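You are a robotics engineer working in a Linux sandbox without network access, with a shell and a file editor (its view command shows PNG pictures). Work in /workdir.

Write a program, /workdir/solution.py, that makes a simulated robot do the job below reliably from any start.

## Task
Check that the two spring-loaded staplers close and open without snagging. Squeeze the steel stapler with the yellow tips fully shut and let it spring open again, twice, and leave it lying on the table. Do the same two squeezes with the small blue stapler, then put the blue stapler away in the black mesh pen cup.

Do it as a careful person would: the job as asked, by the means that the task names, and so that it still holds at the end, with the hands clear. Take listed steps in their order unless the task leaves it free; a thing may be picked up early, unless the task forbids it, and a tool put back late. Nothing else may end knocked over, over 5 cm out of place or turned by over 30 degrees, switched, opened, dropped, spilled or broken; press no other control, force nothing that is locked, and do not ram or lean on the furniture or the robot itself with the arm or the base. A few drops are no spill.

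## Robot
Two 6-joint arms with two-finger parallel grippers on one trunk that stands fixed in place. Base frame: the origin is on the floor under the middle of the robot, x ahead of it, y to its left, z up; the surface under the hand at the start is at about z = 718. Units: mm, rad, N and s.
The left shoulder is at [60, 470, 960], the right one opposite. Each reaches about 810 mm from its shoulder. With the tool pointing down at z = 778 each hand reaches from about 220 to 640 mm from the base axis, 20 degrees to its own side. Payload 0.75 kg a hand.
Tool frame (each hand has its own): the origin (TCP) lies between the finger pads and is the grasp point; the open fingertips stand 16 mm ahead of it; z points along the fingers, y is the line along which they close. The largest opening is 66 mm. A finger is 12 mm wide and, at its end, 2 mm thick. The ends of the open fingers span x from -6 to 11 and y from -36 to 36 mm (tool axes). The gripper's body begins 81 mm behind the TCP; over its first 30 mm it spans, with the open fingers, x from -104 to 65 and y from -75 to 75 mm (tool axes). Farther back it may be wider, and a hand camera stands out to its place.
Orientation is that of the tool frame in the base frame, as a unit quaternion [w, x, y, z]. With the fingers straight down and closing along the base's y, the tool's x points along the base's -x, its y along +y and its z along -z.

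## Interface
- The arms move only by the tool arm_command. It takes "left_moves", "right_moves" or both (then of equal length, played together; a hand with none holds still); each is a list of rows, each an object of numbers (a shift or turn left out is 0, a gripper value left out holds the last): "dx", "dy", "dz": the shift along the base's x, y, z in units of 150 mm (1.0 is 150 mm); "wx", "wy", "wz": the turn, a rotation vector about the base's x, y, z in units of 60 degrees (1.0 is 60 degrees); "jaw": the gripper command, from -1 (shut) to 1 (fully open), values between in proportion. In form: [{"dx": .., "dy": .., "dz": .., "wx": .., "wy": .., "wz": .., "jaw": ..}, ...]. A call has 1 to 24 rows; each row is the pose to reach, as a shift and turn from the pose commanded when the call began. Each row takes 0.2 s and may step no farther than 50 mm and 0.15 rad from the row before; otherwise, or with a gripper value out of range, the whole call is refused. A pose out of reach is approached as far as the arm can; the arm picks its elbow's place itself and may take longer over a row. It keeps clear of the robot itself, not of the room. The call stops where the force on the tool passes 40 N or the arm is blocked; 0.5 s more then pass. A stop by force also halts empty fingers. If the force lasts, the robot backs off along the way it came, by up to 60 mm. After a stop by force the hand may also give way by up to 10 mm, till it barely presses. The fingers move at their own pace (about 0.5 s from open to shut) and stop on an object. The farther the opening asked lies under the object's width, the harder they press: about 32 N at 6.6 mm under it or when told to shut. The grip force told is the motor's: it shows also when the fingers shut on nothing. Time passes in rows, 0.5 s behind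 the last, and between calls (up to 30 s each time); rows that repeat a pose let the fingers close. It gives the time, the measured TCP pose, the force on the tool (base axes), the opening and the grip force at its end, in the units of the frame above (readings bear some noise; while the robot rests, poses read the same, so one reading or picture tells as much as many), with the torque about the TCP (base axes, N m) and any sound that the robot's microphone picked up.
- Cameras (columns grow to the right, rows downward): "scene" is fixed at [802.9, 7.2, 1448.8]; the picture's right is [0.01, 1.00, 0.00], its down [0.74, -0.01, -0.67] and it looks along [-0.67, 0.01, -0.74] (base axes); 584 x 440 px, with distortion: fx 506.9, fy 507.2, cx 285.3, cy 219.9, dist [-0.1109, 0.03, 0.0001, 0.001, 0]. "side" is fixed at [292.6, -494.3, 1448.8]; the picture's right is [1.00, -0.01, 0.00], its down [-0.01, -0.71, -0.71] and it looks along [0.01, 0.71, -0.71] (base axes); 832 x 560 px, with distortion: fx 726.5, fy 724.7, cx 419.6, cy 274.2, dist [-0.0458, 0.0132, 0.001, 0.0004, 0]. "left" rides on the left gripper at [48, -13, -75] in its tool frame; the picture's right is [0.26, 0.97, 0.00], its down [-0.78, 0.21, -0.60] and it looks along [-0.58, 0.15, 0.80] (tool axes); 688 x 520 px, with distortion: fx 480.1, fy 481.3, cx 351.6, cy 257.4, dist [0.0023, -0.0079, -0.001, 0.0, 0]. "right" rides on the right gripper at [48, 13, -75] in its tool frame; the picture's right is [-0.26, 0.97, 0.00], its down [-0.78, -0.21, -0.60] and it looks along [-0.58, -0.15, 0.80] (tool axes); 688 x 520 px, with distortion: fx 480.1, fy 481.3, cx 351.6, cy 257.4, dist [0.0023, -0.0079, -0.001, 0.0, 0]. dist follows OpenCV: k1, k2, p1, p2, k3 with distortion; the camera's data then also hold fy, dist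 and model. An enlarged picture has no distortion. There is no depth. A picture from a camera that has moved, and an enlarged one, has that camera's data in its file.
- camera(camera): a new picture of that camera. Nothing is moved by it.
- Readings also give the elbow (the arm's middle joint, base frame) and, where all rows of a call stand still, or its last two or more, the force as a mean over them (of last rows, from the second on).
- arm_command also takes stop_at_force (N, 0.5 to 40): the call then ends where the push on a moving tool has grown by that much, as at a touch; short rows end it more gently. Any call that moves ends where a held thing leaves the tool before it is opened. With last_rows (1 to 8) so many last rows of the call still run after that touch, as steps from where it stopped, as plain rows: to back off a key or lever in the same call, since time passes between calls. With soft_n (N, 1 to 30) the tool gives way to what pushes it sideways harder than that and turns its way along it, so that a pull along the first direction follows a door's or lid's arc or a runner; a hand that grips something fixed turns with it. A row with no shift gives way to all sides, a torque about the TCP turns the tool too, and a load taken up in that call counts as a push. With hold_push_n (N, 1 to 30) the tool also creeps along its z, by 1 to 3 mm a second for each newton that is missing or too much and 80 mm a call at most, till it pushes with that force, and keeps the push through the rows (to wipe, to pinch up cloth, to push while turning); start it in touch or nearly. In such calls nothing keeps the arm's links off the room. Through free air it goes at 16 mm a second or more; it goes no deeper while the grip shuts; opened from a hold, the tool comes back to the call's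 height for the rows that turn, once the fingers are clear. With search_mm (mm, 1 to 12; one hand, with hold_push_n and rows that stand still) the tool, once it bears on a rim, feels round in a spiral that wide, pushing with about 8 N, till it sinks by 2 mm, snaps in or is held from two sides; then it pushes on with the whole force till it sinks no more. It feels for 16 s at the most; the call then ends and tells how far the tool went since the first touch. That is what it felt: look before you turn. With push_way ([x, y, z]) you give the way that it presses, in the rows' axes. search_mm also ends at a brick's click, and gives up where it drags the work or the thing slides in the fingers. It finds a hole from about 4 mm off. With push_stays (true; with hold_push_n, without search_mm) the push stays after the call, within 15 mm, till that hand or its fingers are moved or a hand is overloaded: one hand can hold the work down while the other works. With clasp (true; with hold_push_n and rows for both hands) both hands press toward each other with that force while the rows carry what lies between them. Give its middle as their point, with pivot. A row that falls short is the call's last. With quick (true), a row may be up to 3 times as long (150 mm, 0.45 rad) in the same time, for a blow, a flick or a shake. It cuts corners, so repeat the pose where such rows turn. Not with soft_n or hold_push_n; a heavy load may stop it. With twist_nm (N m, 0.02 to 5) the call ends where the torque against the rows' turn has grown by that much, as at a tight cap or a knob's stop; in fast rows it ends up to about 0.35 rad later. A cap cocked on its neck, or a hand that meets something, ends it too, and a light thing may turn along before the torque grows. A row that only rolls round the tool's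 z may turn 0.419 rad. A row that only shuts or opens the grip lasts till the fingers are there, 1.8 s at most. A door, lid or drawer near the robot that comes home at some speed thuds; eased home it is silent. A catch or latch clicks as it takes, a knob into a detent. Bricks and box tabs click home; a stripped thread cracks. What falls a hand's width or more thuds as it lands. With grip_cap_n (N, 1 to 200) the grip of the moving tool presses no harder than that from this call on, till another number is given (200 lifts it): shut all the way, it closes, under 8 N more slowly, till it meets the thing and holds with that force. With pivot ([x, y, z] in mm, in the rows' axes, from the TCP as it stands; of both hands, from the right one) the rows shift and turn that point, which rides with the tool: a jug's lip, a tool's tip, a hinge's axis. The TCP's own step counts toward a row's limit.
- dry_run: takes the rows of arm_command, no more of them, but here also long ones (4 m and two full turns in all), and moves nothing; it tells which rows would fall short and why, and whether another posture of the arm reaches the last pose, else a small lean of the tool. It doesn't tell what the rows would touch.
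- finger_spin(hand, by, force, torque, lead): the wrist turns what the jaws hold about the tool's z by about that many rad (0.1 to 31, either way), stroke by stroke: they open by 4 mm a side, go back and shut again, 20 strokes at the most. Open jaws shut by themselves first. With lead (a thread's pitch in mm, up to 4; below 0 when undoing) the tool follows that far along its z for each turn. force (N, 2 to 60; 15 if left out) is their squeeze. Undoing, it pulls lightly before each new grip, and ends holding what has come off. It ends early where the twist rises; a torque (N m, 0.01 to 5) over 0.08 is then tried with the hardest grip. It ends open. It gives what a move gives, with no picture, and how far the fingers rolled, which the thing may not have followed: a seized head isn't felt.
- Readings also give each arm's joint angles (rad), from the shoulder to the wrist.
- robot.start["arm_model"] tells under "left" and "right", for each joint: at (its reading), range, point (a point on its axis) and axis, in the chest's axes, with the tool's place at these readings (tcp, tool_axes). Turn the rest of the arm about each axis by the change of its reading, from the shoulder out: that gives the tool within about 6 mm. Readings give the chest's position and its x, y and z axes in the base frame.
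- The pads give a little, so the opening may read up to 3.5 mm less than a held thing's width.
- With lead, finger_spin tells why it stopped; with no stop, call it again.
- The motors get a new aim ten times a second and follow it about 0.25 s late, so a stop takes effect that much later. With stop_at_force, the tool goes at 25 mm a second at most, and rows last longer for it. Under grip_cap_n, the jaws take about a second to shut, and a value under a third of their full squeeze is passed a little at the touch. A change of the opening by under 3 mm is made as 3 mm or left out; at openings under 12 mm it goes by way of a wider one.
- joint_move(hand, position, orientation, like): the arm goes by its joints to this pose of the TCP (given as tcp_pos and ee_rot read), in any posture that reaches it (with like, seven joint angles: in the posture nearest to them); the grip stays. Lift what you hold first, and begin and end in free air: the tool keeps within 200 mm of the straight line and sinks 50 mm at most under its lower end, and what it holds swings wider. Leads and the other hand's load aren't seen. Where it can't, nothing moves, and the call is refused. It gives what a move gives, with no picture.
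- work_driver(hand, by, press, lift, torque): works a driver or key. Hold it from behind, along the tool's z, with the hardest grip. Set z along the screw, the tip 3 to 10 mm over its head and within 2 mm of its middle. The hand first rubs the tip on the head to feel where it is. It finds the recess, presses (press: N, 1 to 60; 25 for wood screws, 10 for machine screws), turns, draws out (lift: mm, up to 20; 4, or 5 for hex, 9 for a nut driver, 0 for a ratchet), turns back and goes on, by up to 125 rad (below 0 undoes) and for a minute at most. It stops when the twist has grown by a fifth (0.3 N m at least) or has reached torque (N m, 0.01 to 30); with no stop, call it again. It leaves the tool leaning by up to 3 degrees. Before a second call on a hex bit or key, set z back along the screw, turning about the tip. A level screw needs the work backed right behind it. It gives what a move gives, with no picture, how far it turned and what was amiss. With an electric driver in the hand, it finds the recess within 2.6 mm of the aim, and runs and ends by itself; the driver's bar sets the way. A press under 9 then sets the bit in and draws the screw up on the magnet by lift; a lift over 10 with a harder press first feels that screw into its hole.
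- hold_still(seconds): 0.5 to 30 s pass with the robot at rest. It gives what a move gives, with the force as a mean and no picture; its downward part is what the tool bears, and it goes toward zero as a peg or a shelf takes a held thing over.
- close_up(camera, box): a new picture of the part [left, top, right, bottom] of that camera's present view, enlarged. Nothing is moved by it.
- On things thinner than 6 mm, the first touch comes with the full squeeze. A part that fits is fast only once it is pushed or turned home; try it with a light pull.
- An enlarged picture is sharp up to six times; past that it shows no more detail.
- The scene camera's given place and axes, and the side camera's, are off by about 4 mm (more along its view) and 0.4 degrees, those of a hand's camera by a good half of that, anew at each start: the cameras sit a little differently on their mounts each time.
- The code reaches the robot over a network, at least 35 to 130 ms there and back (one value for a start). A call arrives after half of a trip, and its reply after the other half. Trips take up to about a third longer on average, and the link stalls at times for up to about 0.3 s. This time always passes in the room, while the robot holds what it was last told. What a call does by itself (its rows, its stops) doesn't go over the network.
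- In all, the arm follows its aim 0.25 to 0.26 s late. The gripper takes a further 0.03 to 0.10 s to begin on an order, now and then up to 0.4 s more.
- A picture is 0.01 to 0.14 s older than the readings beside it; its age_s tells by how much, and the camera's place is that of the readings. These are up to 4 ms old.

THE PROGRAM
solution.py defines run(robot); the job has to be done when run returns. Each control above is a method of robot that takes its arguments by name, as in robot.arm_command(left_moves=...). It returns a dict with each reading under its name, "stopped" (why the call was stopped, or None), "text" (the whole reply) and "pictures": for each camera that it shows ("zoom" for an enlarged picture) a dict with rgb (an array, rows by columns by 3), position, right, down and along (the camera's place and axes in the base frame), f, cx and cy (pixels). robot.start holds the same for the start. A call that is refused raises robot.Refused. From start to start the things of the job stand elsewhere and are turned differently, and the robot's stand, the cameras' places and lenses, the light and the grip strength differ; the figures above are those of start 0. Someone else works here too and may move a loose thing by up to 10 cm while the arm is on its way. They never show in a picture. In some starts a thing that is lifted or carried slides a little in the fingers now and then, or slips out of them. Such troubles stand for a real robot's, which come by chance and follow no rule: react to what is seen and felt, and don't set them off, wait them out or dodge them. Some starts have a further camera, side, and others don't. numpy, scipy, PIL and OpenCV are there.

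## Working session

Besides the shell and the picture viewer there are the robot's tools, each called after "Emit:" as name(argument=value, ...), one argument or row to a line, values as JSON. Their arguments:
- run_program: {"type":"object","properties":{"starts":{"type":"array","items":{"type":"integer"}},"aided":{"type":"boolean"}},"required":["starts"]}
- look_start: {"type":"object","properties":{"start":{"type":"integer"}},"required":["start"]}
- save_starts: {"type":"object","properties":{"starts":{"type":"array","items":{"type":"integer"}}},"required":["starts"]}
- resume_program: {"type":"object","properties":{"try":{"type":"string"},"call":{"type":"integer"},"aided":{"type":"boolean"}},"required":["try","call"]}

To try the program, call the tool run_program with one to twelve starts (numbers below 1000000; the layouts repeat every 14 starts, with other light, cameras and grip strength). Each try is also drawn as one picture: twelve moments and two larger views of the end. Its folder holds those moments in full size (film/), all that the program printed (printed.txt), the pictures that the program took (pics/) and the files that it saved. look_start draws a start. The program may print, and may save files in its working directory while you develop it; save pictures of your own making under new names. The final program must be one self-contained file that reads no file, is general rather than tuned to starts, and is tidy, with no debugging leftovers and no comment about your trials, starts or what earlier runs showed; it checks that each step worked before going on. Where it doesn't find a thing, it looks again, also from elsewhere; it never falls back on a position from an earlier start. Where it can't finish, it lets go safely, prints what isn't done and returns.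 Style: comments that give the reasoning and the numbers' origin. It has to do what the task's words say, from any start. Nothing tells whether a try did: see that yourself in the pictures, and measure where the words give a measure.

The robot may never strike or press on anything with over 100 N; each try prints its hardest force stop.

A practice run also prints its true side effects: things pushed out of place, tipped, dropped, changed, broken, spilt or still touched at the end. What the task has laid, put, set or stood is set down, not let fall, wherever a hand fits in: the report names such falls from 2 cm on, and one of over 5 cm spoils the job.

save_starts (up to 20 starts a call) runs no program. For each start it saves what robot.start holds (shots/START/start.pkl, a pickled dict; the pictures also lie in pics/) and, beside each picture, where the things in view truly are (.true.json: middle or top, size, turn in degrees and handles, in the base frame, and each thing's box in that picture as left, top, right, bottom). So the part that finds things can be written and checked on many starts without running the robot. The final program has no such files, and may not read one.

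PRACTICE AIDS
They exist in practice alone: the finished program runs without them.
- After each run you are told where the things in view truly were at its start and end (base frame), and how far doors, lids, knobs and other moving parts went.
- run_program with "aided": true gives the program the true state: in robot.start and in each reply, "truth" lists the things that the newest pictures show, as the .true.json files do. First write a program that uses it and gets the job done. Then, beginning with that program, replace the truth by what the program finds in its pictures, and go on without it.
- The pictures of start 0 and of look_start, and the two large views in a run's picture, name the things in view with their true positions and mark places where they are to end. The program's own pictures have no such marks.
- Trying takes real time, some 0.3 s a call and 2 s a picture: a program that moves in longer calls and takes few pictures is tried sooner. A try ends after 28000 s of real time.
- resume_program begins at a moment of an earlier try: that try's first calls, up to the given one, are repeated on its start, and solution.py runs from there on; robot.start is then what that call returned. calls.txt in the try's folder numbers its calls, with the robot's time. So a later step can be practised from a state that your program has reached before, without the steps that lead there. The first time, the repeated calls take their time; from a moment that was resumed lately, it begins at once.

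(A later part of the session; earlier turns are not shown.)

View /workdir/dev/m1.png

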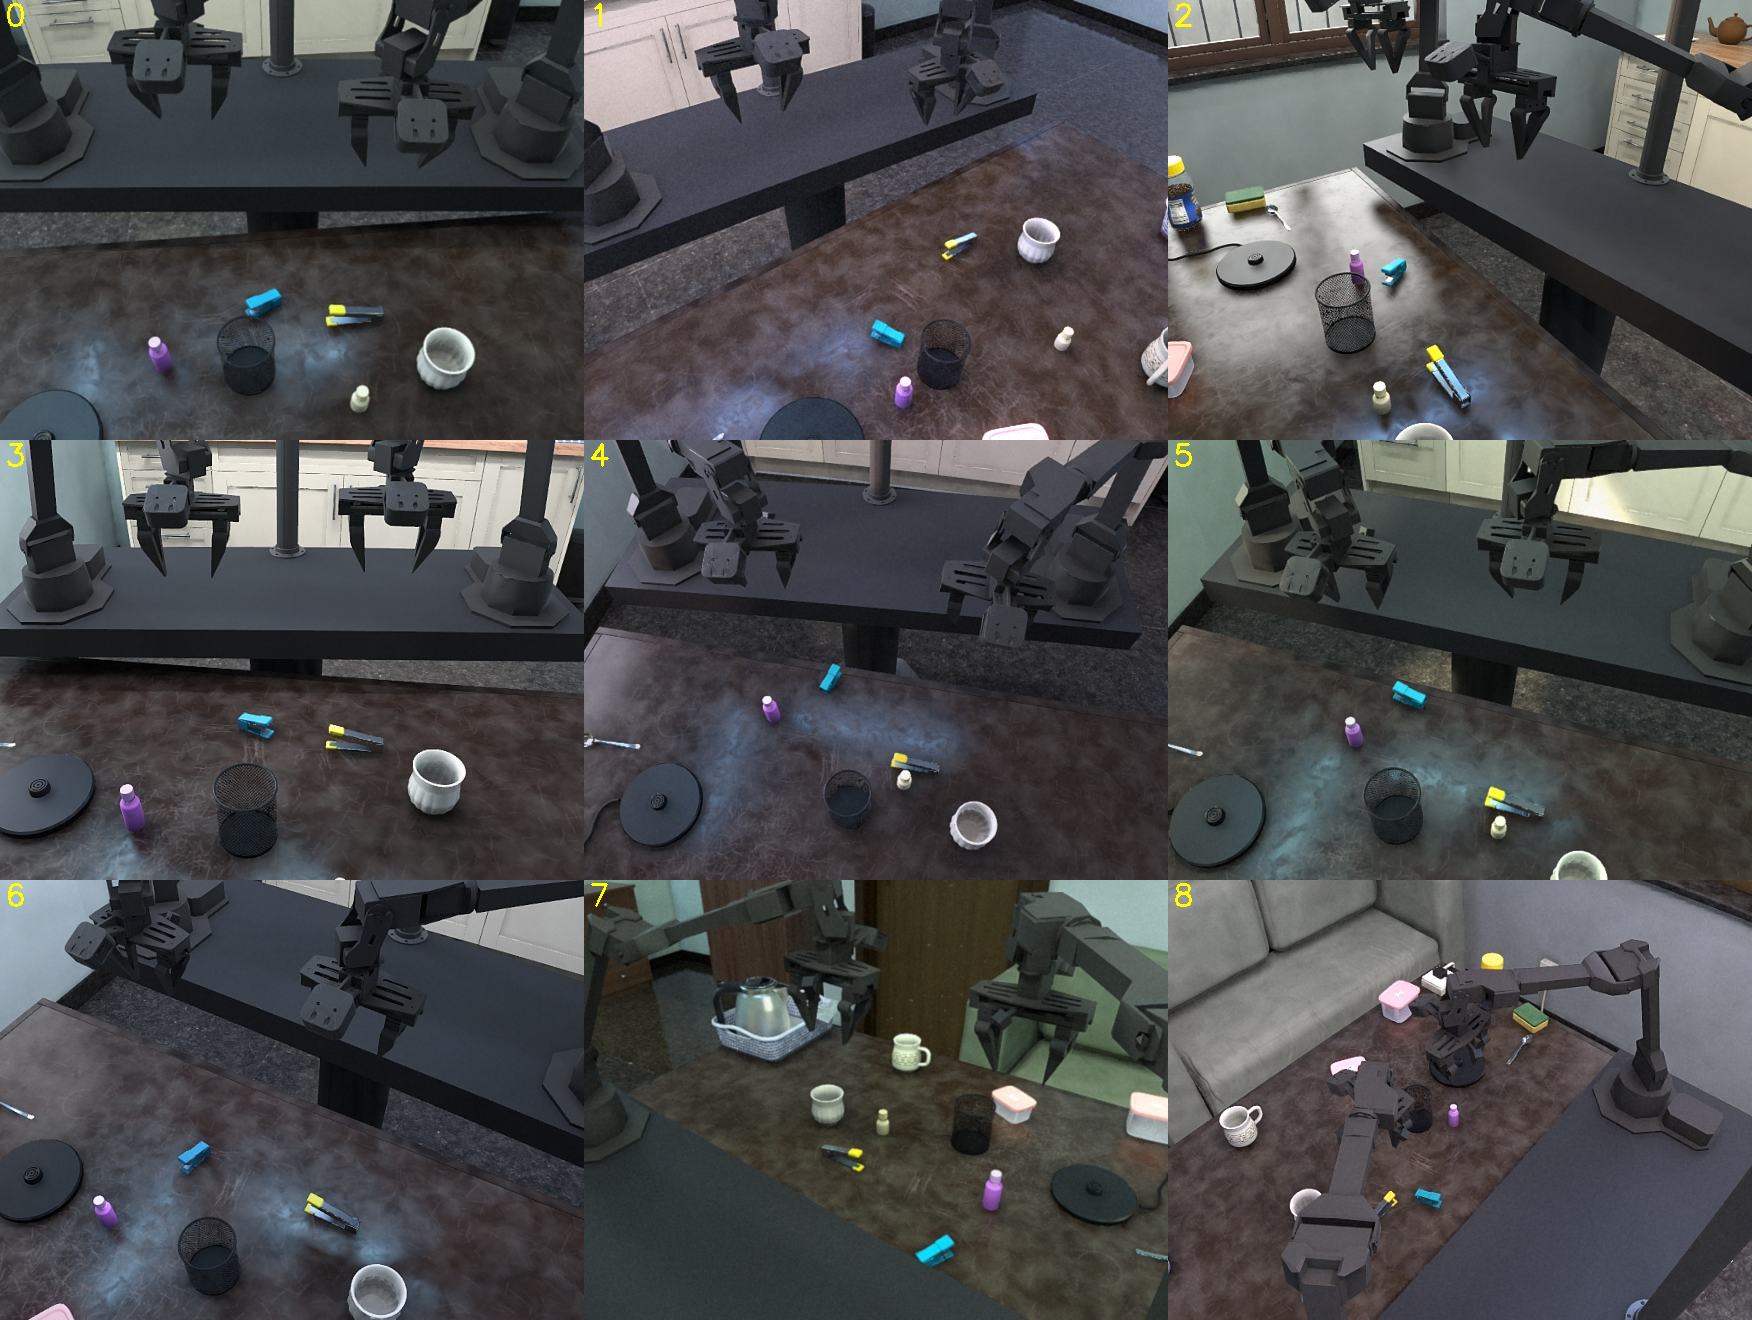

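View /workdir/dev/m2.png

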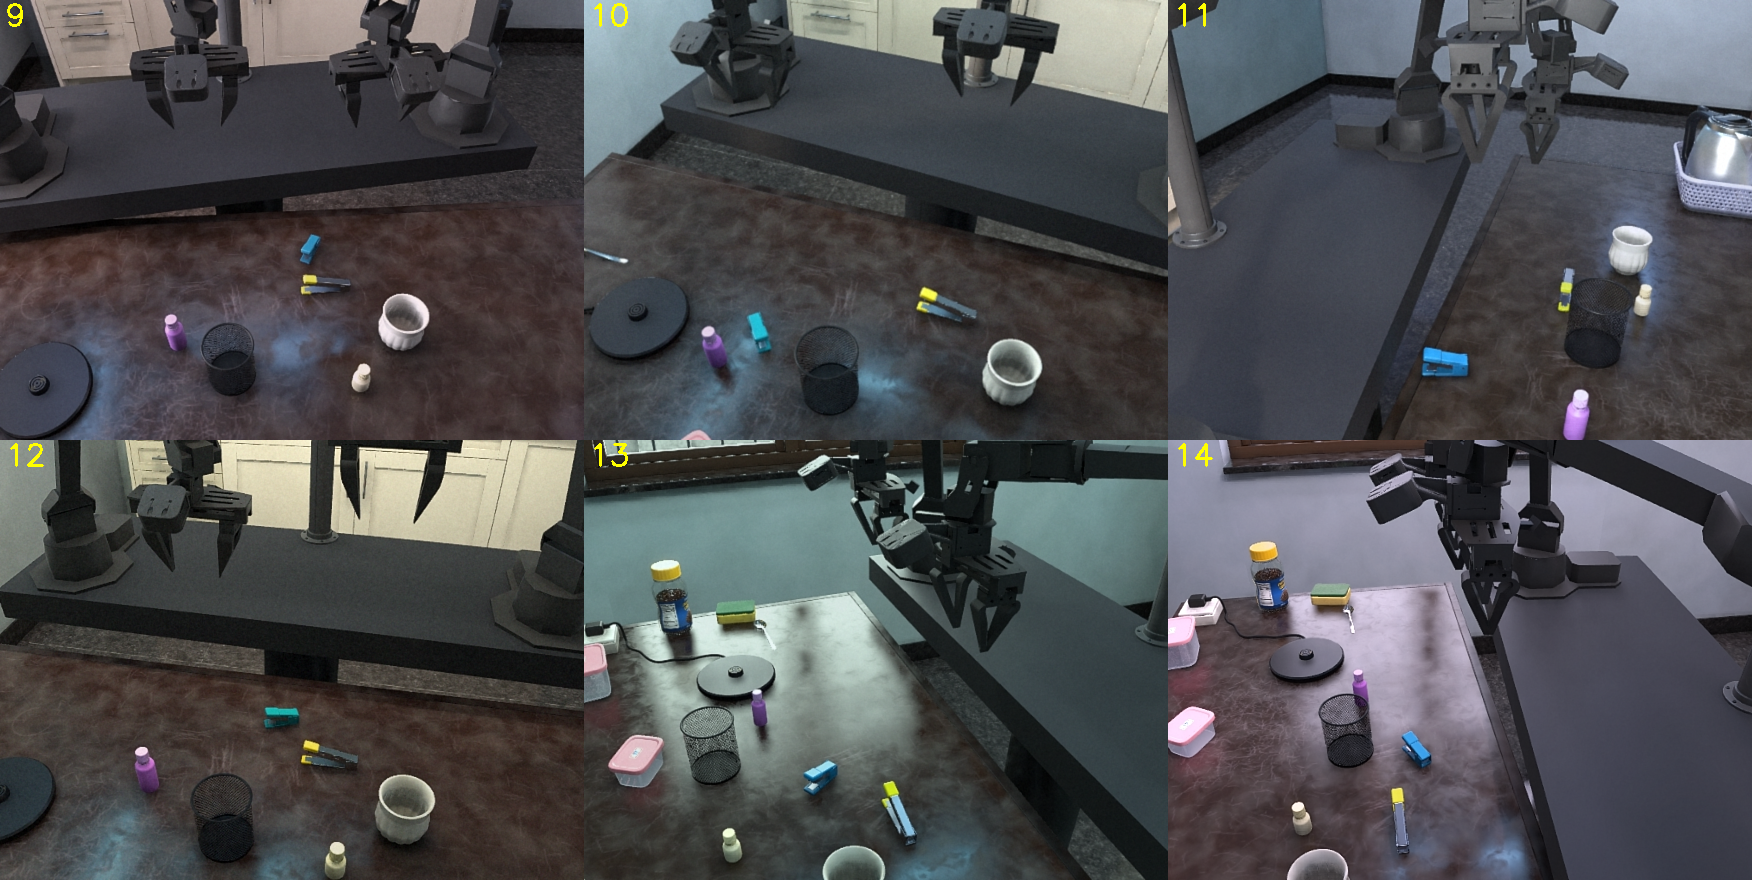

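```bash
cd /workdir && cat > dev/truth.py <<'E'
import json,glob
def truth(s):
    T={}
    for f in glob.glob(f'/workdir/shots/{s}/pics/*.true.json'):
        for t in json.load(open(f))['things']:
            T[t['name']]=t
    return T
if __name__=='__main__':
    for s in range(20):
        T=truth(s)
        print('---',s)
        for n in sorted(T):
            t=T[n]
            if 'cap' in n: continue
            print('  ',n,{k:v for k,v in t.items() if k not in('name','box','moves','now','tilt')}, t.get('tilt') or '')
E
python3 dev/truth.py | sed 's/\.0\b//g'
```

```text
--- 0
   black mesh pen cup {'centre': [460, -48, 766], 'size': [80, 80, 96], 'yaw': -163, 'foot_top_z': [718, 814]} 
   small blue stapler {'centre': [346, -30, 728], 'size': [61, 21, 21], 'yaw': -55, 'foot_top_z': [718, 739]} 
   small blue stapler arm {'centre': [346, -30, 739], 'handles': [[355, -43, 751]], 'axis': [0.82, 0.57, 0], 'pivot': [332, -10, 733], 'shut_open': [0, 13]} 
   small purple bottle {'centre': [451, -183, 753], 'size': [27, 27, 70], 'yaw': -85, 'foot_top_z': [718, 788]} 
   steel stapler {'centre': [371, 120, 728], 'size': [92, 17, 21], 'yaw': -84, 'foot_top_z': [718, 739]} 
   steel stapler arm {'centre': [370, 119, 743], 'handles': [[373, 89, 758]], 'axis': [1, 0.1, 0], 'pivot': [366, 159, 733], 'shut_open': [0, 13]} 
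   tiny off-white bottle {'centre': [515, 114, 742], 'size': [25, 25, 48], 'yaw': -85, 'foot_top_z': [718, 766]} 
   white fluted cup {'centre': [466, 240, 755], 'size': [73, 71, 75], 'yaw': -85, 'foot_top_z': [718, 793]} 
--- 1
   black mesh pen cup {'centre': [629, -66, 758], 'size': [77, 77, 92], 'yaw': 15, 'foot_top_z': [712, 804]} 
   small blue stapler {'centre': [533, -109, 722], 'size': [58, 20, 20], 'yaw': -146, 'foot_top_z': [712, 732]} 
   small blue stapler arm {'centre': [533, -109, 732], 'handles': [[521, -118, 744]], 'axis': [0.55, -0.83, 0], 'pivot': [553, -96, 726], 'shut_open': [0, 13]} 
   steel stapler {'centre': [431, 138, 722], 'size': [88, 16, 20], 'yaw': -85, 'foot_top_z': [712, 732]} 
   steel stapler arm {'centre': [431, 138, 736], 'handles': [[433, 109, 750]], 'axis': [1, 0.09, 0], 'pivot': [428, 177, 726], 'shut_open': [0, 13]} 
   white fluted cup {'centre': [526, 260, 750], 'size': [73, 71, 75], 'yaw': -85, 'foot_top_z': [712, 787]} 
--- 2
   black mesh pen cup {'centre': [501, -122, 767], 'size': [85, 85, 102], 'yaw': 100, 'foot_top_z': [716, 817]} 
   small blue stapler {'centre': [353, -209, 727], 'size': [64, 22, 22], 'yaw': 26, 'foot_top_z': [716, 737]} 
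   small blue stapler arm {'centre': [352, -209, 738], 'handles': [[368, -202, 750]], 'axis': [-0.44, 0.9, 0], 'pivot': [329, -220, 731], 'shut_open': [0, 13]} 
   small purple bottle {'centre': [415, -242, 749], 'size': [26, 26, 67], 'yaw': -97, 'foot_top_z': [716, 783]} 
   steel stapler {'centre': [442, 63, 727], 'size': [98, 18, 22], 'yaw': -97, 'foot_top_z': [716, 737]} 
   steel stapler arm {'centre': [442, 63, 742], 'handles': [[438, 31, 758]], 'axis': [0.99, -0.12, 0], 'pivot': [447, 105, 731], 'shut_open': [0, 13]} 
   tiny off-white bottle {'centre': [540, 35, 739], 'size': [24, 24, 46], 'yaw': -97, 'foot_top_z': [716, 762]} 
   white fluted cup {'centre': [560, 164, 753], 'size': [73, 71, 75], 'yaw': -97, 'foot_top_z': [716, 790]} 
--- 3
   black mesh pen cup {'centre': [546, -45, 772], 'size': [81, 81, 97], 'yaw': -64, 'foot_top_z': [724, 820]} 
   kettle base {'centre': [491, -363, 737], 'size': [161, 161, 27], 'yaw': -96, 'foot_top_z': [724, 751]} 
   small blue stapler {'centre': [330, -47, 734], 'size': [61, 21, 21], 'yaw': 61, 'foot_top_z': [724, 744]} 
   small blue stapler arm {'centre': [330, -47, 745], 'handles': [[337, -33, 756]], 'axis': [-0.87, 0.49, 0], 'pivot': [318, -68, 738], 'shut_open': [0, 13]} 
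   small purple bottle {'centre': [536, -207, 759], 'size': [27, 27, 71], 'yaw': -96, 'foot_top_z': [724, 794]} 
   steel stapler {'centre': [372, 118, 734], 'size': [93, 17, 21], 'yaw': -96, 'foot_top_z': [724, 744]} 
   steel stapler arm {'centre': [371, 118, 749], 'handles': [[368, 87, 764]], 'axis': [0.99, -0.1, 0], 'pivot': [376, 158, 738], 'shut_open': [0, 13]} 
   tiny off-white bottle {'centre': [656, 72, 748], 'size': [25, 25, 49], 'yaw': -96, 'foot_top_z': [724, 772]} 
   white fluted cup {'centre': [488, 221, 761], 'size': [73, 71, 75], 'yaw': -96, 'foot_top_z': [724, 798]} 
--- 4
   black mesh pen cup {'centre': [570, 25, 770], 'size': [80, 80, 96], 'yaw': -74, 'foot_top_z': [722, 818]} 
   small blue stapler {'centre': [306, -53, 732], 'size': [61, 21, 21], 'yaw': 157, 'foot_top_z': [722, 743]} 
   small blue stapler arm {'centre': [306, -53, 743], 'handles': [[292, -47, 755]], 'axis': [-0.39, -0.92, 0], 'pivot': [329, -62, 737], 'shut_open': [0, 13]} 
   small purple bottle {'centre': [402, -160, 759], 'size': [28, 28, 73], 'yaw': -94, 'foot_top_z': [722, 795]} 
   steel stapler {'centre': [478, 141, 732], 'size': [92, 17, 21], 'yaw': -94, 'foot_top_z': [722, 743]} 
   steel stapler arm {'centre': [478, 141, 747], 'handles': [[476, 111, 762]], 'axis': [1, -0.07, 0], 'pivot': [481, 181, 737], 'shut_open': [0, 13]} 
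   tiny off-white bottle {'centre': [513, 123, 747], 'size': [26, 26, 50], 'yaw': -94, 'foot_top_z': [722, 772]} 
   white fluted cup {'centre': [592, 247, 759], 'size': [73, 71, 75], 'yaw': -94, 'foot_top_z': [722, 797]} 
--- 5
   black mesh pen cup {'centre': [515, -34, 775], 'size': [85, 85, 101], 'yaw': -37, 'foot_top_z': [724, 825]} 
   kettle base {'centre': [606, -321, 737], 'size': [161, 161, 27], 'yaw': -91, 'foot_top_z': [724, 751]} 
   small blue stapler {'centre': [280, -93, 735], 'size': [64, 22, 22], 'yaw': -97, 'foot_top_z': [724, 746]} 
   small blue stapler arm {'centre': [280, -93, 746], 'handles': [[278, -110, 758]], 'axis': [0.99, -0.13, 0], 'pivot': [283, -68, 739], 'shut_open': [0, 13]} 
   small purple bottle {'centre': [396, -158, 758], 'size': [26, 26, 67], 'yaw': -91, 'foot_top_z': [724, 791]} 
   steel stapler {'centre': [444, 147, 735], 'size': [97, 18, 22], 'yaw': -91, 'foot_top_z': [724, 746]} 
   steel stapler arm {'centre': [444, 147, 750], 'handles': [[443, 115, 766]], 'axis': [1, -0.02, 0], 'pivot': [445, 190, 739], 'shut_open': [0, 13]} 
   tiny off-white bottle {'centre': [491, 131, 747], 'size': [24, 24, 46], 'yaw': -91, 'foot_top_z': [724, 770]} 
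   white fluted cup {'centre': [551, 260, 761], 'size': [73, 71, 75], 'yaw': -91, 'foot_top_z': [724, 798]} 
--- 6
   black mesh pen cup {'centre': [604, 47, 769], 'size': [78, 78, 93], 'yaw': -118, 'foot_top_z': [723, 816]} 
   kettle base {'centre': [636, -301, 736], 'size': [161, 161, 27], 'yaw': -87, 'foot_top_z': [723, 750]} 
   small blue stapler {'centre': [461, -95, 733], 'size': [59, 20, 20], 'yaw': -7, 'foot_top_z': [723, 743]} 
   small blue stapler arm {'centre': [460, -95, 743], 'handles': [[475, -97, 754]], 'axis': [0.12, 0.99, 0], 'pivot': [437, -92, 737], 'shut_open': [0, 13]} 
   small purple bottle {'centre': [625, -142, 755], 'size': [25, 25, 65], 'yaw': -87, 'foot_top_z': [723, 788]} 
   steel stapler {'centre': [439, 157, 733], 'size': [89, 16, 20], 'yaw': -86, 'foot_top_z': [723, 743]} 
   steel stapler arm {'centre': [439, 157, 747], 'handles': [[441, 127, 761]], 'axis': [1, 0.06, 0], 'pivot': [437, 195, 737], 'shut_open': [0, 13]} 
   teaspoon {'centre': [554, -476, 730], 'size': [134, 27, 15], 'yaw': -81, 'foot_top_z': [723, 738], 'handles': [[550, -458, 730]]} 
   white fluted cup {'centre': [538, 274, 760], 'size': [73, 71, 75], 'yaw': -87, 'foot_top_z': [723, 797]} 
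--- 7
   black mesh pen cup {'centre': [595, -69, 774], 'size': [84, 84, 101], 'yaw': 131, 'foot_top_z': [724, 824]} 
   kettle base {'centre': [582, -339, 737], 'size': [161, 161, 27], 'yaw': -86, 'foot_top_z': [724, 751]} 
   small blue stapler {'centre': [275, -167, 734], 'size': [64, 22, 22], 'yaw': -26, 'foot_top_z': [724, 745]} 
   small blue stapler arm {'centre': [275, -166, 746], 'handles': [[290, -174, 758]], 'axis': [0.43, 0.9, 0], 'pivot': [252, -155, 739], 'shut_open': [0, 13]} 
   small purple bottle {'centre': [445, -187, 761], 'size': [29, 29, 76], 'yaw': -86, 'foot_top_z': [724, 799]} 
   steel stapler {'centre': [382, 115, 734], 'size': [97, 17, 22], 'yaw': -86, 'foot_top_z': [724, 745]} 
   steel stapler arm {'centre': [382, 115, 750], 'handles': [[384, 83, 765]], 'axis': [1, 0.07, 0], 'pivot': [379, 157, 739], 'shut_open': [0, 13]} 
   tiny off-white bottle {'centre': [516, 108, 750], 'size': [27, 27, 52], 'yaw': -86, 'foot_top_z': [724, 776]} 
   white fluted cup {'centre': [479, 236, 761], 'size': [73, 71, 75], 'yaw': -86, 'foot_top_z': [724, 798]} 
--- 8
   black mesh pen cup {'centre': [495, -154, 758], 'size': [80, 80, 96], 'yaw': -173, 'foot_top_z': [710, 806]} 
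   kettle base {'centre': [536, -370, 724], 'size': [161, 161, 27], 'yaw': -92, 'foot_top_z': [710, 737]} 
   small blue stapler {'centre': [317, 6, 721], 'size': [61, 20, 20], 'yaw': -164, 'foot_top_z': [710, 731]} 
   small blue stapler arm {'centre': [317, 6, 731], 'handles': [[302, 1, 743]], 'axis': [0.28, -0.96, 0], 'pivot': [340, 12, 725], 'shut_open': [0, 13]} 
   small purple bottle {'centre': [418, -207, 743], 'size': [25, 25, 65], 'yaw': -92, 'foot_top_z': [710, 776]} 
   steel stapler {'centre': [379, 100, 721], 'size': [92, 17, 20], 'yaw': -91, 'foot_top_z': [710, 731]} 
   steel stapler arm {'centre': [378, 100, 735], 'handles': [[378, 69, 750]], 'axis': [1, -0.02, 0], 'pivot': [379, 140, 725], 'shut_open': [0, 13]} 
   tiny off-white bottle {'centre': [515, 80, 733], 'size': [23, 23, 45], 'yaw': -92, 'foot_top_z': [710, 755]} 
   white fluted cup {'centre': [487, 211, 748], 'size': [73, 71, 75], 'yaw': -92, 'foot_top_z': [710, 785]} 
--- 9
   black mesh pen cup {'centre': [512, -82, 770], 'size': [76, 76, 91], 'yaw': -17, 'foot_top_z': [724, 815]} 
   small blue stapler {'centre': [288, 91, 734], 'size': [57, 19, 19], 'yaw': -33, 'foot_top_z': [724, 744]} 
   small blue stapler arm {'centre': [287, 92, 744], 'handles': [[300, 83, 755]], 'axis': [0.55, 0.83, 0], 'pivot': [268, 104, 738], 'shut_open': [0, 13]} 
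   small purple bottle {'centre': [445, -165, 761], 'size': [28, 28, 74], 'yaw': -96, 'foot_top_z': [724, 798]} 
   steel stapler {'centre': [378, 101, 734], 'size': [87, 16, 19], 'yaw': -96, 'foot_top_z': [724, 744]} 
   steel stapler arm {'centre': [378, 101, 748], 'handles': [[375, 72, 762]], 'axis': [1, -0.1, 0], 'pivot': [382, 138, 738], 'shut_open': [0, 13]} 
   tiny off-white bottle {'centre': [566, 114, 750], 'size': [26, 26, 50], 'yaw': -96, 'foot_top_z': [724, 775]} 
   white fluted cup {'centre': [494, 200, 762], 'size': [73, 71, 75], 'yaw': -96, 'foot_top_z': [724, 799]} 
--- 10
   black mesh pen cup {'centre': [576, 10, 778], 'size': [83, 83, 99], 'yaw': 67, 'foot_top_z': [728, 827]} 
   kettle base {'centre': [594, -329, 742], 'size': [161, 161, 27], 'yaw': -85, 'foot_top_z': [728, 755]} 
   small blue stapler {'centre': [540, -132, 739], 'size': [63, 21, 21], 'yaw': 47, 'foot_top_z': [728, 749]} 
   small blue stapler arm {'centre': [540, -132, 750], 'handles': [[551, -120, 762]], 'axis': [-0.73, 0.69, 0], 'pivot': [523, -150, 743], 'shut_open': [0, 13]} 
   small purple bottle {'centre': [604, -167, 764], 'size': [28, 28, 72], 'yaw': -85, 'foot_top_z': [728, 800]} 
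   steel stapler {'centre': [380, 121, 739], 'size': [95, 17, 21], 'yaw': -87, 'foot_top_z': [728, 749]} 
   steel stapler arm {'centre': [380, 121, 754], 'handles': [[382, 90, 769]], 'axis': [1, 0.06, 0], 'pivot': [378, 162, 743], 'shut_open': [0, 13]} 
   white fluted cup {'centre': [475, 243, 766], 'size': [73, 71, 75], 'yaw': -85, 'foot_top_z': [728, 803]} 
--- 11
   black mesh pen cup {'centre': [456, -17, 765], 'size': [88, 88, 105], 'yaw': -92, 'foot_top_z': [712, 817]} 
   small blue stapler {'centre': [238, -105, 723], 'size': [67, 23, 23], 'yaw': -169, 'foot_top_z': [712, 735]} 
   small blue stapler arm {'centre': [238, -105, 735], 'handles': [[221, -108, 748]], 'axis': [0.19, -0.98, 0], 'pivot': [264, -100, 728], 'shut_open': [0, 13]} 
   small purple bottle {'centre': [427, -189, 748], 'size': [28, 28, 71], 'yaw': -95, 'foot_top_z': [712, 784]} 
   steel stapler {'centre': [414, 119, 723], 'size': [101, 18, 23], 'yaw': -95, 'foot_top_z': [712, 735]} 
   steel stapler arm {'centre': [414, 119, 739], 'handles': [[411, 86, 756]], 'axis': [1, -0.09, 0], 'pivot': [418, 163, 728], 'shut_open': [0, 13]} 
   tiny off-white bottle {'centre': [543, 92, 737], 'size': [26, 26, 49], 'yaw': -95, 'foot_top_z': [712, 761]} 
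   white fluted cup {'centre': [529, 223, 749], 'size': [73, 71, 75], 'yaw': -95, 'foot_top_z': [712, 787]} 
--- 12
   black mesh pen cup {'centre': [549, -6, 764], 'size': [76, 76, 91], 'yaw': -85, 'foot_top_z': [718, 809]} 
   small blue stapler {'centre': [308, 20, 728], 'size': [58, 20, 20], 'yaw': -65, 'foot_top_z': [718, 738]} 
   small blue stapler arm {'centre': [307, 20, 738], 'handles': [[314, 6, 749]], 'axis': [0.9, 0.43, 0], 'pivot': [298, 41, 732], 'shut_open': [0, 13]} 
   small purple bottle {'centre': [486, -145, 755], 'size': [28, 28, 73], 'yaw': -88, 'foot_top_z': [718, 792]} 
   steel stapler {'centre': [384, 113, 728], 'size': [87, 16, 20], 'yaw': -88, 'foot_top_z': [718, 738]} 
   steel stapler arm {'centre': [384, 113, 742], 'handles': [[385, 84, 756]], 'axis': [1, 0.03, 0], 'pivot': [382, 151, 732], 'shut_open': [0, 13]} 
   tiny off-white bottle {'centre': [568, 147, 743], 'size': [26, 26, 50], 'yaw': -88, 'foot_top_z': [718, 768]} 
   white fluted cup {'centre': [486, 227, 755], 'size': [73, 71, 75], 'yaw': -88, 'foot_top_z': [718, 793]} 
--- 13
   black mesh pen cup {'centre': [641, -53, 762], 'size': [81, 81, 97], 'yaw': 66, 'foot_top_z': [713, 810]} 
   small blue stapler {'centre': [486, 36, 724], 'size': [61, 21, 21], 'yaw': 34, 'foot_top_z': [713, 734]} 
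   small blue stapler arm {'centre': [486, 36, 735], 'handles': [[499, 45, 746]], 'axis': [-0.56, 0.83, 0], 'pivot': [466, 22, 728], 'shut_open': [0, 13]} 
   small purple bottle {'centre': [549, -152, 746], 'size': [25, 25, 65], 'yaw': -90, 'foot_top_z': [713, 779]} 
   steel stapler {'centre': [401, 154, 724], 'size': [93, 17, 21], 'yaw': -90, 'foot_top_z': [713, 734]} 
   steel stapler arm {'centre': [401, 154, 738], 'handles': [[401, 123, 754]], 'axis': [1, 0, 0], 'pivot': [401, 194, 728], 'shut_open': [0, 13]} 
   tiny off-white bottle {'centre': [639, 138, 736], 'size': [23, 23, 45], 'yaw': -90, 'foot_top_z': [713, 758]} 
   white fluted cup {'centre': [506, 268, 751], 'size': [73, 71, 75], 'yaw': -90, 'foot_top_z': [713, 788]} 
--- 14
   black mesh pen cup {'centre': [460, -48, 766], 'size': [80, 80, 96], 'yaw': -163, 'foot_top_z': [718, 814]} 
   small blue stapler {'centre': [346, -30, 728], 'size': [61, 21, 21], 'yaw': -55, 'foot_top_z': [718, 739]} 
   small blue stapler arm {'centre': [346, -30, 739], 'handles': [[355, -43, 751]], 'axis': [0.82, 0.57, 0], 'pivot': [332, -10, 733], 'shut_open': [0, 13]} 
   small purple bottle {'centre': [451, -183, 753], 'size': [27, 27, 70], 'yaw': -85, 'foot_top_z': [718, 788]} 
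   steel stapler {'centre': [371, 120, 728], 'size': [92, 17, 21], 'yaw': -84, 'foot_top_z': [718, 739]} 
   steel stapler arm {'centre': [370, 119, 743], 'handles': [[373, 89, 758]], 'axis': [1, 0.1, 0], 'pivot': [366, 159, 733], 'shut_open': [0, 13]} 
   tiny off-white bottle {'centre': [515, 114, 742], 'size': [25, 25, 48], 'yaw': -85, 'foot_top_z': [718, 766]} 
   white fluted cup {'centre': [466, 240, 755], 'size': [73, 71, 75], 'yaw': -85, 'foot_top_z': [718, 793]} 
--- 15
   black mesh pen cup {'centre': [629, -66, 758], 'size': [77, 77, 92], 'yaw': 15, 'foot_top_z': [712, 804]} 
   small blue stapler {'centre': [533, -109, 722], 'size': [58, 20, 20], 'yaw': -146, 'foot_top_z': [712, 732]} 
   small blue stapler arm {'centre': [533, -109, 732], 'handles': [[521, -118, 744]], 'axis': [0.55, -0.83, 0], 'pivot': [553, -96, 726], 'shut_open': [0, 13]} 
   small purple bottle {'centre': [644, -151, 745], 'size': [25, 25, 66], 'yaw': -85, 'foot_top_z': [712, 778]} 
   steel stapler {'centre': [431, 138, 722], 'size': [88, 16, 20], 'yaw': -85, 'foot_top_z': [712, 732]} 
   steel stapler arm {'centre': [431, 138, 736], 'handles': [[433, 109, 750]], 'axis': [1, 0.09, 0], 'pivot': [428, 177, 726], 'shut_open': [0, 13]} 
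   white fluted cup {'centre': [526, 260, 750], 'size': [73, 71, 75], 'yaw': -85, 'foot_top_z': [712, 787]} 
--- 16
   black mesh pen cup {'centre': [501, -122, 767], 'size': [85, 85, 102], 'yaw': 100, 'foot_top_z': [716, 817]} 
   kettle base {'centre': [555, -420, 729], 'size': [161, 161, 27], 'yaw': -97, 'foot_top_z': [716, 743]} 
   small blue stapler {'centre': [353, -209, 727], 'size': [64, 22, 22], 'yaw': 26, 'foot_top_z': [716, 737]} 
   small blue stapler arm {'centre': [352, -209, 738], 'handles': [[368, -202, 750]], 'axis': [-0.44, 0.9, 0], 'pivot': [329, -220, 731], 'shut_open': [0, 13]} 
   small purple bottle {'centre': [415, -242, 749], 'size': [26, 26, 67], 'yaw': -97, 'foot_top_z': [716, 783]} 
   steel stapler {'centre': [442, 63, 727], 'size': [98, 18, 22], 'yaw': -97, 'foot_top_z': [716, 737]} 
   steel stapler arm {'centre': [442, 63, 742], 'handles': [[438, 31, 758]], 'axis': [0.99, -0.12, 0], 'pivot': [447, 106, 731], 'shut_open': [0, 13]} 
   teaspoon {'centre': [443, -577, 723], 'size': [137, 28, 15], 'yaw': -91, 'foot_top_z': [716, 731], 'handles': [[443, -558, 723]]} 
   tiny off-white bottle {'centre': [540, 35, 739], 'size': [24, 24, 46], 'yaw': -97, 'foot_top_z': [716, 762]} 
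   white fluted cup {'centre': [560, 164, 753], 'size': [73, 71, 75], 'yaw': -97, 'foot_top_z': [716, 790]} 
--- 17
   black mesh pen cup {'centre': [546, -45, 772], 'size': [81, 81, 97], 'yaw': -64, 'foot_top_z': [724, 820]} 
   kettle base {'centre': [491, -363, 737], 'size': [161, 161, 27], 'yaw': -96, 'foot_top_z': [724, 751]} 
   small blue stapler {'centre': [330, -47, 734], 'size': [61, 21, 21], 'yaw': 61, 'foot_top_z': [724, 744]} 
   small blue stapler arm {'centre': [330, -47, 745], 'handles': [[337, -33, 756]], 'axis': [-0.87, 0.49, 0], 'pivot': [318, -68, 738], 'shut_open': [0, 13]} 
   small purple bottle {'centre': [536, -207, 759], 'size': [27, 27, 71], 'yaw': -96, 'foot_top_z': [724, 794]} 
   steel stapler {'centre': [372, 118, 734], 'size': [93, 17, 21], 'yaw': -96, 'foot_top_z': [724, 744]} 
   steel stapler arm {'centre': [371, 118, 749], 'handles': [[368, 87, 764]], 'axis': [0.99, -0.1, 0], 'pivot': [376, 158, 738], 'shut_open': [0, 13]} 
   tiny off-white bottle {'centre': [656, 72, 748], 'size': [25, 25, 49], 'yaw': -96, 'foot_top_z': [724, 772]} 
   white fluted cup {'centre': [488, 221, 761], 'size': [73, 71, 75], 'yaw': -96, 'foot_top_z': [724, 798]} 
--- 18
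   black mesh pen cup {'centre': [570, 25, 770], 'size': [80, 80, 96], 'yaw': -74, 'foot_top_z': [722, 818]} 
   small blue stapler {'centre': [306, -53, 732], 'size': [61, 21, 21], 'yaw': 157, 'foot_top_z': [722, 743]} 
   small blue stapler arm {'centre': [306, -53, 743], 'handles': [[292, -47, 755]], 'axis': [-0.39, -0.92, 0], 'pivot': [329, -62, 737], 'shut_open': [0, 13]} 
   small purple bottle {'centre': [402, -160, 759], 'size': [28, 28, 73], 'yaw': -94, 'foot_top_z': [722, 795]} 
   steel stapler {'centre': [478, 141, 732], 'size': [92, 17, 21], 'yaw': -94, 'foot_top_z': [722, 743]} 
   steel stapler arm {'centre': [478, 141, 747], 'handles': [[476, 111, 762]], 'axis': [1, -0.07, 0], 'pivot': [481, 181, 737], 'shut_open': [0, 13]} 
   tiny off-white bottle {'centre': [513, 123, 747], 'size': [26, 26, 50], 'yaw': -94, 'foot_top_z': [722, 772]} 
--- 19
   black mesh pen cup {'centre': [515, -34, 775], 'size': [85, 85, 101], 'yaw': -37, 'foot_top_z': [724, 825]} 
   kettle base {'centre': [606, -321, 737], 'size': [161, 161, 27], 'yaw': -91, 'foot_top_z': [724, 751]} 
   small blue stapler {'centre': [280, -93, 735], 'size': [64, 22, 22], 'yaw': -97, 'foot_top_z': [724, 746]} 
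   small blue stapler arm {'centre': [280, -93, 746], 'handles': [[278, -110, 758]], 'axis': [0.99, -0.13, 0], 'pivot': [283, -68, 739], 'shut_open': [0, 13]} 
   small purple bottle {'centre': [396, -157, 758], 'size': [26, 26, 67], 'yaw': -91, 'foot_top_z': [724, 791]} 
   steel stapler {'centre': [444, 147, 735], 'size': [97, 18, 22], 'yaw': -91, 'foot_top_z': [724, 746]} 
   steel stapler arm {'centre': [444, 147, 750], 'handles': [[443, 115, 766]], 'axis': [1, -0.02, 0], 'pivot': [445, 190, 739], 'shut_open': [0, 13]} 
   tiny off-white bottle {'centre': [491, 131, 747], 'size': [24, 24, 46], 'yaw': -91, 'foot_top_z': [724, 770]} 
```

```bash
cd /workdir && cat > dev/basic.py <<'E'
import numpy as np, cv2, pickle, time
from scipy.spatial.transform import Rotation as Rot
def quat2R(q): return Rot.from_quat([q[1],q[2],q[3],q[0]]).as_matrix()
def R2quat(R):
    q=Rot.from_matrix(R).as_quat(); return [float(q[3]),float(q[0]),float(q[1]),float(q[2])]
def down(yaw):
    c,s=np.cos(yaw),np.sin(yaw)
    x=np.array([c,s,0]);z=np.array([0,0,-1.]);return np.column_stack([x,np.cross(z,x),z])
def proj(p,X):
    R=np.array([p['right'],p['down'],p['along']]);v=(np.atleast_2d(X)-p['position'])@R.T
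    x,y=v[:,0]/v[:,2],v[:,1]/v[:,2]
    k1,k2,p1,p2,k3=p.get('dist',[0]*5);r=x*x+y*y;g=1+k1*r+k2*r*r
    return np.c_[p['f']*(x*g+2*p1*x*y+p2*(r+2*x*x))+p['cx'],p.get('fy',p['f'])*(y*g+p1*(r+2*y*y)+2*p2*x*y)+p['cy']]
LOG=[]
class Hand:
    def __init__(s,robot,n):
        s.r=robot;s.n=n;s.take(robot.start);s.cp=s.p.copy();s.cR=s.R.copy()
    def take(s,d):
        s.d=d;n=s.n
        s.p=np.array(d[n+'_tcp_pos']);s.R=quat2R(d[n+'_ee_rot']);s.f=np.array(d[n+'_ft_force']);s.w=d[n+'_gripper_width'];s.q=np.array(d[n+'_joint angles'])
    def go(s,p=None,R=None,jaw=None,step=40,hold=0,**kw):
        p=s.cp if p is None else np.array(p,float);R=s.cR if R is None else R
        dp=p-s.cp;w=Rot.from_matrix(R@s.cR.T).as_rotvec()
        n=max(1,int(np.ceil(max(np.linalg.norm(dp)/step,np.linalg.norm(w)/.14))))
        k=0
        while k<n:
            m=min(24-hold,n-k);rows=[]
            for i in range(1,m+1):
                a=dp*i/n/150;b=w*i/n/np.radians(60)
                row=dict(zip(['dx','dy','dz','wx','wy','wz'],map(float,[*a,*b])))
                if jaw is not None: row['jaw']=jaw
                rows.append(row)
            k+=m
            if k==n: rows+=[rows[-1]]*hold
            d=s.r.arm_command(**{s.n+'_moves':rows},**kw);s.take(d)
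        s.cp=p;s.cR=R
        print(s.n,'t',d['clock'],'cmd',p.round(1),'err',(s.p-p).round(1),'rot',np.degrees(Rot.from_matrix(s.R@R.T).as_rotvec()).round(1),'F',s.f,'w',s.w,d[s.n+'_grasp_force'],d['stopped'],list(d.get('pictures',{})))
        return d
    def pic(s,tag=''):
        d=s.r.camera(camera=s.n);LOG.append((tag,s.n,d));return d
def zoom(robot,cam,X,half,tag=''):
    u=proj(robot.start['pictures'][cam],X)[0];h,w=robot.start['pictures'][cam]['rgb'].shape[:2]
    u=np.clip(u,[half*1.33,half],[w-half*1.33,h-half])
    d=robot.close_up(camera=cam,box=[int(u[0]-half*1.33),int(u[1]-half),int(u[0]+half*1.33),int(u[1]+half)]);LOG.append((tag,cam,d));return d
def save(): pickle.dump(LOG,open('log.pkl','wb'))
E
cat dev/basic.py > solution.py; cat >> solution.py <<'E'
def run(robot):
    print(robot.start['truth'] if 0 else type(robot.start['truth']))
    tr=robot.start['truth']
    T={t['name']:t for t in (tr['things'] if isinstance(tr,dict) else tr)}
    L=Hand(robot,'left');R=Hand(robot,'right')
    for n in ['steel stapler','small blue stapler','black mesh pen cup']:
        for c in ['scene','side']:
            d=zoom(robot,c,np.array(T[n]['centre'])+[0,0,5],60 if 'cup' in n else 36,n)
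    print(d['text'],d.keys(),{k:v for k,v in d['pictures']['zoom'].items() if k!='rgb'},d['pictures']['zoom']['rgb'].shape)
    h=np.array(T['steel stapler arm']['handles'][0]);yaw=np.radians(T['steel stapler']['yaw'])
    R.go([300,-300,1050])
    d=L.go(h+[0,0,200],down(yaw+np.pi));print(d['text'])
    d=L.pic();print(d['text'],d.keys())
    for z in [120,60]:
        L.go(h+[0,0,z]);L.pic()
    zoom(robot,'scene',L.p+[0,0,60],80);zoom(robot,'side',L.p+[0,0,60],110)
    L.go(jaw=-1,hold=3);L.pic()
    L.go(h+[0,0,40]);L.pic()
    zoom(robot,'scene',L.p+[0,0,40],80);zoom(robot,'side',L.p+[0,0,40],110)
    print(robot.dry_run(left_moves=[dict(dx=3.0)])['text'])
    save()
E
```

```text
(no output)
```

Emit:
run_program(
  starts=[0],
  aided=true,
)

```text
start 0: the program ran to its end; ended at 11 s after 22 calls; force stops 0; side effects: none; picture: runs/002_start0/film.png
truly, at the start (base frame, mm): steel stapler arm middle [370.0, 119.0, 743.0], turned to -0.0 degrees (shut 0.0, open 13.0); small blue stapler arm middle [346.0, -30.0, 739.0], turned to -0.0 degrees (shut 0.0, open 13.0); small blue stapler middle [346.0, -30.0, 728.0], turned -55.0 degrees; black mesh pen cup middle [460.0, -48.0, 766.0], turned -163.0 degrees; steel stapler middle [371.0, 120.0, 728.0], turned -84.0 degrees; white fluted cup middle [466.0, 240.0, 755.0], turned -85.0 degrees; tiny off-white bottle cap middle [515.0, 114.0, 763.0], turned -85.0 degrees; small purple bottle cap middle [451.0, -183.0, 784.0], turned -85.0 degrees; tiny off-white bottle middle [515.0, 114.0, 742.0], turned -85.0 degrees; small purple bottle middle [451.0, -183.0, 753.0], turned -85.0 degrees
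truly, at the end (base frame, mm): steel stapler arm middle [370.0, 119.0, 743.0], turned to -0.0 degrees (shut 0.0, open 13.0); small blue stapler arm middle [346.0, -30.0, 739.0], turned to -0.0 degrees (shut 0.0, open 13.0); small blue stapler middle [346.0, -30.0, 728.0], turned -55.0 degrees; black mesh pen cup middle [460.0, -48.0, 766.0], turned -163.0 degrees; steel stapler middle [371.0, 120.0, 728.0], turned -84.0 degrees; tiny off-white bottle cap middle [515.0, 114.0, 763.0], turned -85.0 degrees; tiny off-white bottle middle [515.0, 114.0, 742.0], turned -85.0 degrees; white fluted cup middle [466.0, 240.0, 755.0], turned -85.0 degrees; small purple bottle cap middle [451.0, -183.0, 784.0], turned -85.0 degrees; small purple bottle middle [451.0, -183.0, 753.0], turned -85.0 degrees; small pink-lidded box lid middle [750.0, -86.0, 758.0], turned -113.0 degrees; small pink-lidded box middle [750.0, -86.0, 739.0], turned -113.0 degrees; kettle base middle [581.0, -332.0, 732.0], turned -85.0 degrees; patterned mug middle [783.0, 222.0, 761.0], turned -85.0 degrees; teaspoon middle [505.0, -509.0, 725.0], turned -79.0 degrees
truly, parts that move: steel stapler arm turns from 0 (shut) to 13 (open) degrees: -0 at the start, -0 to -0 on the way, -0 at the end; small blue stapler arm turns from 0 (shut) to 13 (open) degrees: -0 at the start, -0 to -0 on the way, -0 at the end
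<class 'list'>
4.63 times; it has an f, cx and cy of its own dict_keys(['stopped', 'text', '4.63 times; it has an f, cx and cy of its own', 'truth', 'pictures']) {'position': array([ 292.6, -494.3, 1448.8]), 'right': array([ 1.    , -0.0078,  0.    ]), 'down': array([-0.0055, -0.7082, -0.706 ]), 'along': array([ 0.0055,  0.7059, -0.7083]), 'f': 3365.6, 'cx': -275.4, 'cy': -398.7, 'age_s': 0.041} (563, 832, 3)
right t 2.2 cmd [ 300. -300. 1050.] err [1.9 4.  0. ] rot [-0.   0.7 -0. ] F [10.1  8.   5.8] w 66.0 0.0 None []
left t 5.1 cmd [373.  89. 958.] err [-3.   2.7  2.1] rot [0.2 1.6 0.3] F [-14.2  15.8  -3.7] w 66.0 0.0 None []
clock: 5.1
left_tcp_pos: [370.0, 91.7, 960.1]
left_ee_rot: [-0.012, 0.667, 0.745, -0.008]
left_ft_force: [-14.2, 15.8, -3.7]
left_torque: [0.04, 0.11, 0.07]
left_gripper_width: 66.0
left_grasp_force: 0.0
left_joint angles: [0.876, 0.499, 0.0, 1.19, 0.019, 1.475, -0.586]
left_elbow: [185.0, 320.1, 1195.1]
right_tcp_pos: [302.2, -297.6, 1049.9]
right_ee_rot: [-0.01, 0.0, 1.0, -0.006]
right_ft_force: [11.1, 9.1, 6.8]
right_torque: [-0.36, 0.28, 0.0]
right_gripper_width: 66.0
right_grasp_force: 0.1
right_joint angles: [0.618, -0.187, 0.0, 1.813, 0.002, 1.541, 0.616]
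right_elbow: [62.1, -468.1, 1265.9]
left joints allow a turn about the tool's z of: [2.443, -3.665]
chest position: [-0.1, -0.1, 960.1]
chest axes: [[1.0, 0.0, 0.0], [0.0, 1.0, 0.0], [0.0, 0.0, 1.0]]
taken dict_keys(['stopped', 'text', 'taken', 'truth', 'pictures'])
left t 6.2 cmd [373.  89. 878.] err [-0.1  0.1  8.3] rot [-0.4  1.   0.2] F [ 2.2 -3.1  6. ] w 66.0 0.1 None []
left t 7.3 cmd [373.  89. 818.] err [0.3 0.3 7.7] rot [-0.4  1.   0.2] F [ 2.1 -3.8  6. ] w 66.0 0.1 None []
left t 9.4 cmd [373.  89. 818.] err [-0.5 -0.5  6.6] rot [-0.6  1.2  0.2] F [ 3.2 -4.   5.6] w 0.0 25.1 None []
left t 10.3 cmd [373.  89. 798.] err [-1.4  0.5  7.8] rot [-0.6  1.2  0.2] F [ 2.6 -4.3  6.6] w 0.0 25.0 None []
left hand would fall short: row 1 (row 1: joint 2 at its end (1 is at the shoulder); short by 296.0 mm and 0.0 rad; no clear posture reaches the last pose from here)
```

```bash
cd /workdir; ls -R runs/002_start0 | head -80; cat runs/002_start0/calls.txt | cut -c1-200
```

```text
runs/002_start0:
calls.txt
film
film.png
log.pkl
pics
printed.txt
solution.py

runs/002_start0/film:
00_0s.png
01_0s.png
02_5s.png
03_5s.png
04_5s.png
05_5s.png
06_10s.png
07_10s.png
08_10s.png
09_10s.png
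10_11s.png
11_11s.png

runs/002_start0/pics:
000_left.json
000_left.png
000_right.json
000_right.png
000_scene.json
000_scene.png
000_side.json
000_side.png
001_zoom.json
001_zoom.png
002_zoom.json
002_zoom.png
003_zoom.json
003_zoom.png
004_zoom.json
004_zoom.png
005_zoom.json
005_zoom.png
006_zoom.json
006_zoom.png
010_left.json
010_left.png
012_left.json
012_left.png
014_left.json
014_left.png
015_zoom.json
015_zoom.png
016_zoom.json
016_zoom.png
018_left.json
018_left.png
021_left.json
021_left.png
022_zoom.json
022_zoom.png
023_zoom.json
023_zoom.png
1 0.1 s close_up
2 0.2 s close_up
3 0.3 s close_up
4 0.4 s close_up
5 0.5 s close_up
6 0.6 s close_up
7 2.2 s arm_command
8 5.1 s arm_command
9 5.2 s camera
10 6.2 s arm_command
11 6.3 s camera
12 7.3 s arm_command
13 7.4 s camera
14 7.5 s close_up
15 7.6 s close_up
16 9.4 s arm_command
17 9.5 s camera
18 10.3 s arm_command
19 10.4 s camera
20 10.6 s close_up
21 10.7 s close_up
22 10.8 s dry_run
```

View /workdir/runs/002_start0/film.png

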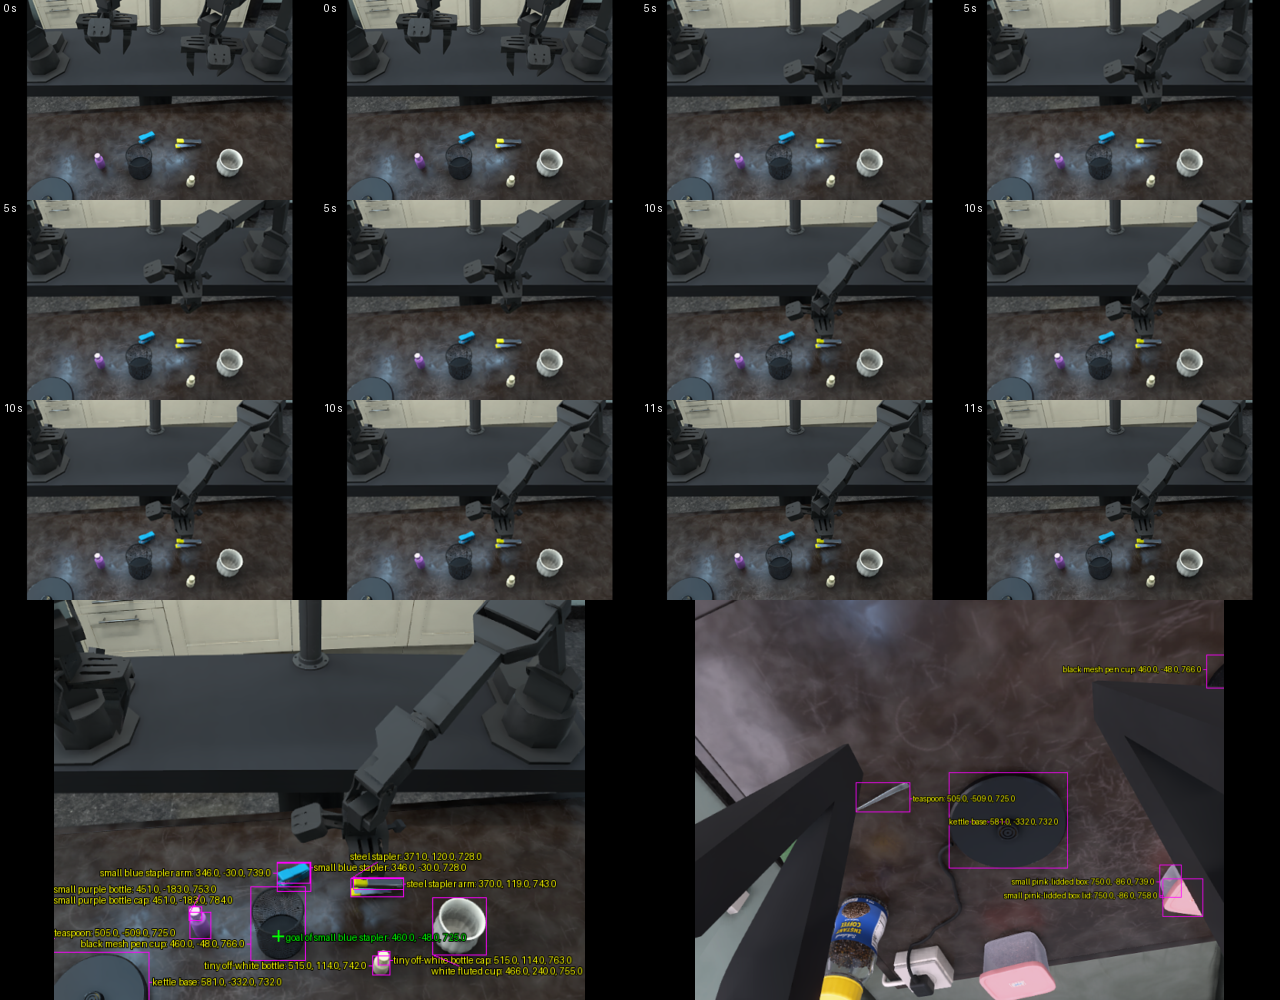

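```bash
cd /workdir && cat > dev/mont.py <<'E'
import sys,cv2,numpy as np,os
def mont(files,out,cols=3,w=600,labels=None):
    ims=[]
    for i,f in enumerate(files):
        im=cv2.imread(f) if isinstance(f,str) else f
        h=int(w*0.756);k=min(w/im.shape[1],h/im.shape[0])
        im=cv2.resize(im,None,fx=k,fy=k,interpolation=cv2.INTER_AREA if k<1 else cv2.INTER_CUBIC)
        c=np.zeros((h,w,3),np.uint8);c[:min(h,im.shape[0]),:min(w,im.shape[1])]=im[:h,:w]
        t=labels[i] if labels else (f.replace('runs/','').replace('/pics','') if isinstance(f,str) else '')
        cv2.putText(c,t,(4,16),0,.5,(0,255,255),1);ims.append(c)
    while len(ims)%cols: ims.append(ims[0]*0)
    cv2.imwrite(out,np.vstack([np.hstack(ims[i:i+cols]) for i in range(0,len(ims),cols)]))
if __name__=='__main__':
    mont(sys.argv[4:],sys.argv[1],int(sys.argv[2]),int(sys.argv[3]))
E
python3 dev/mont.py dev/m1.png 3 600 runs/002_start0/pics/00[1-6]*.png;python3 dev/mont.py dev/m2.png 3 600 runs/002_start0/pics/0[12]*.png
```

```text
(no output)
```

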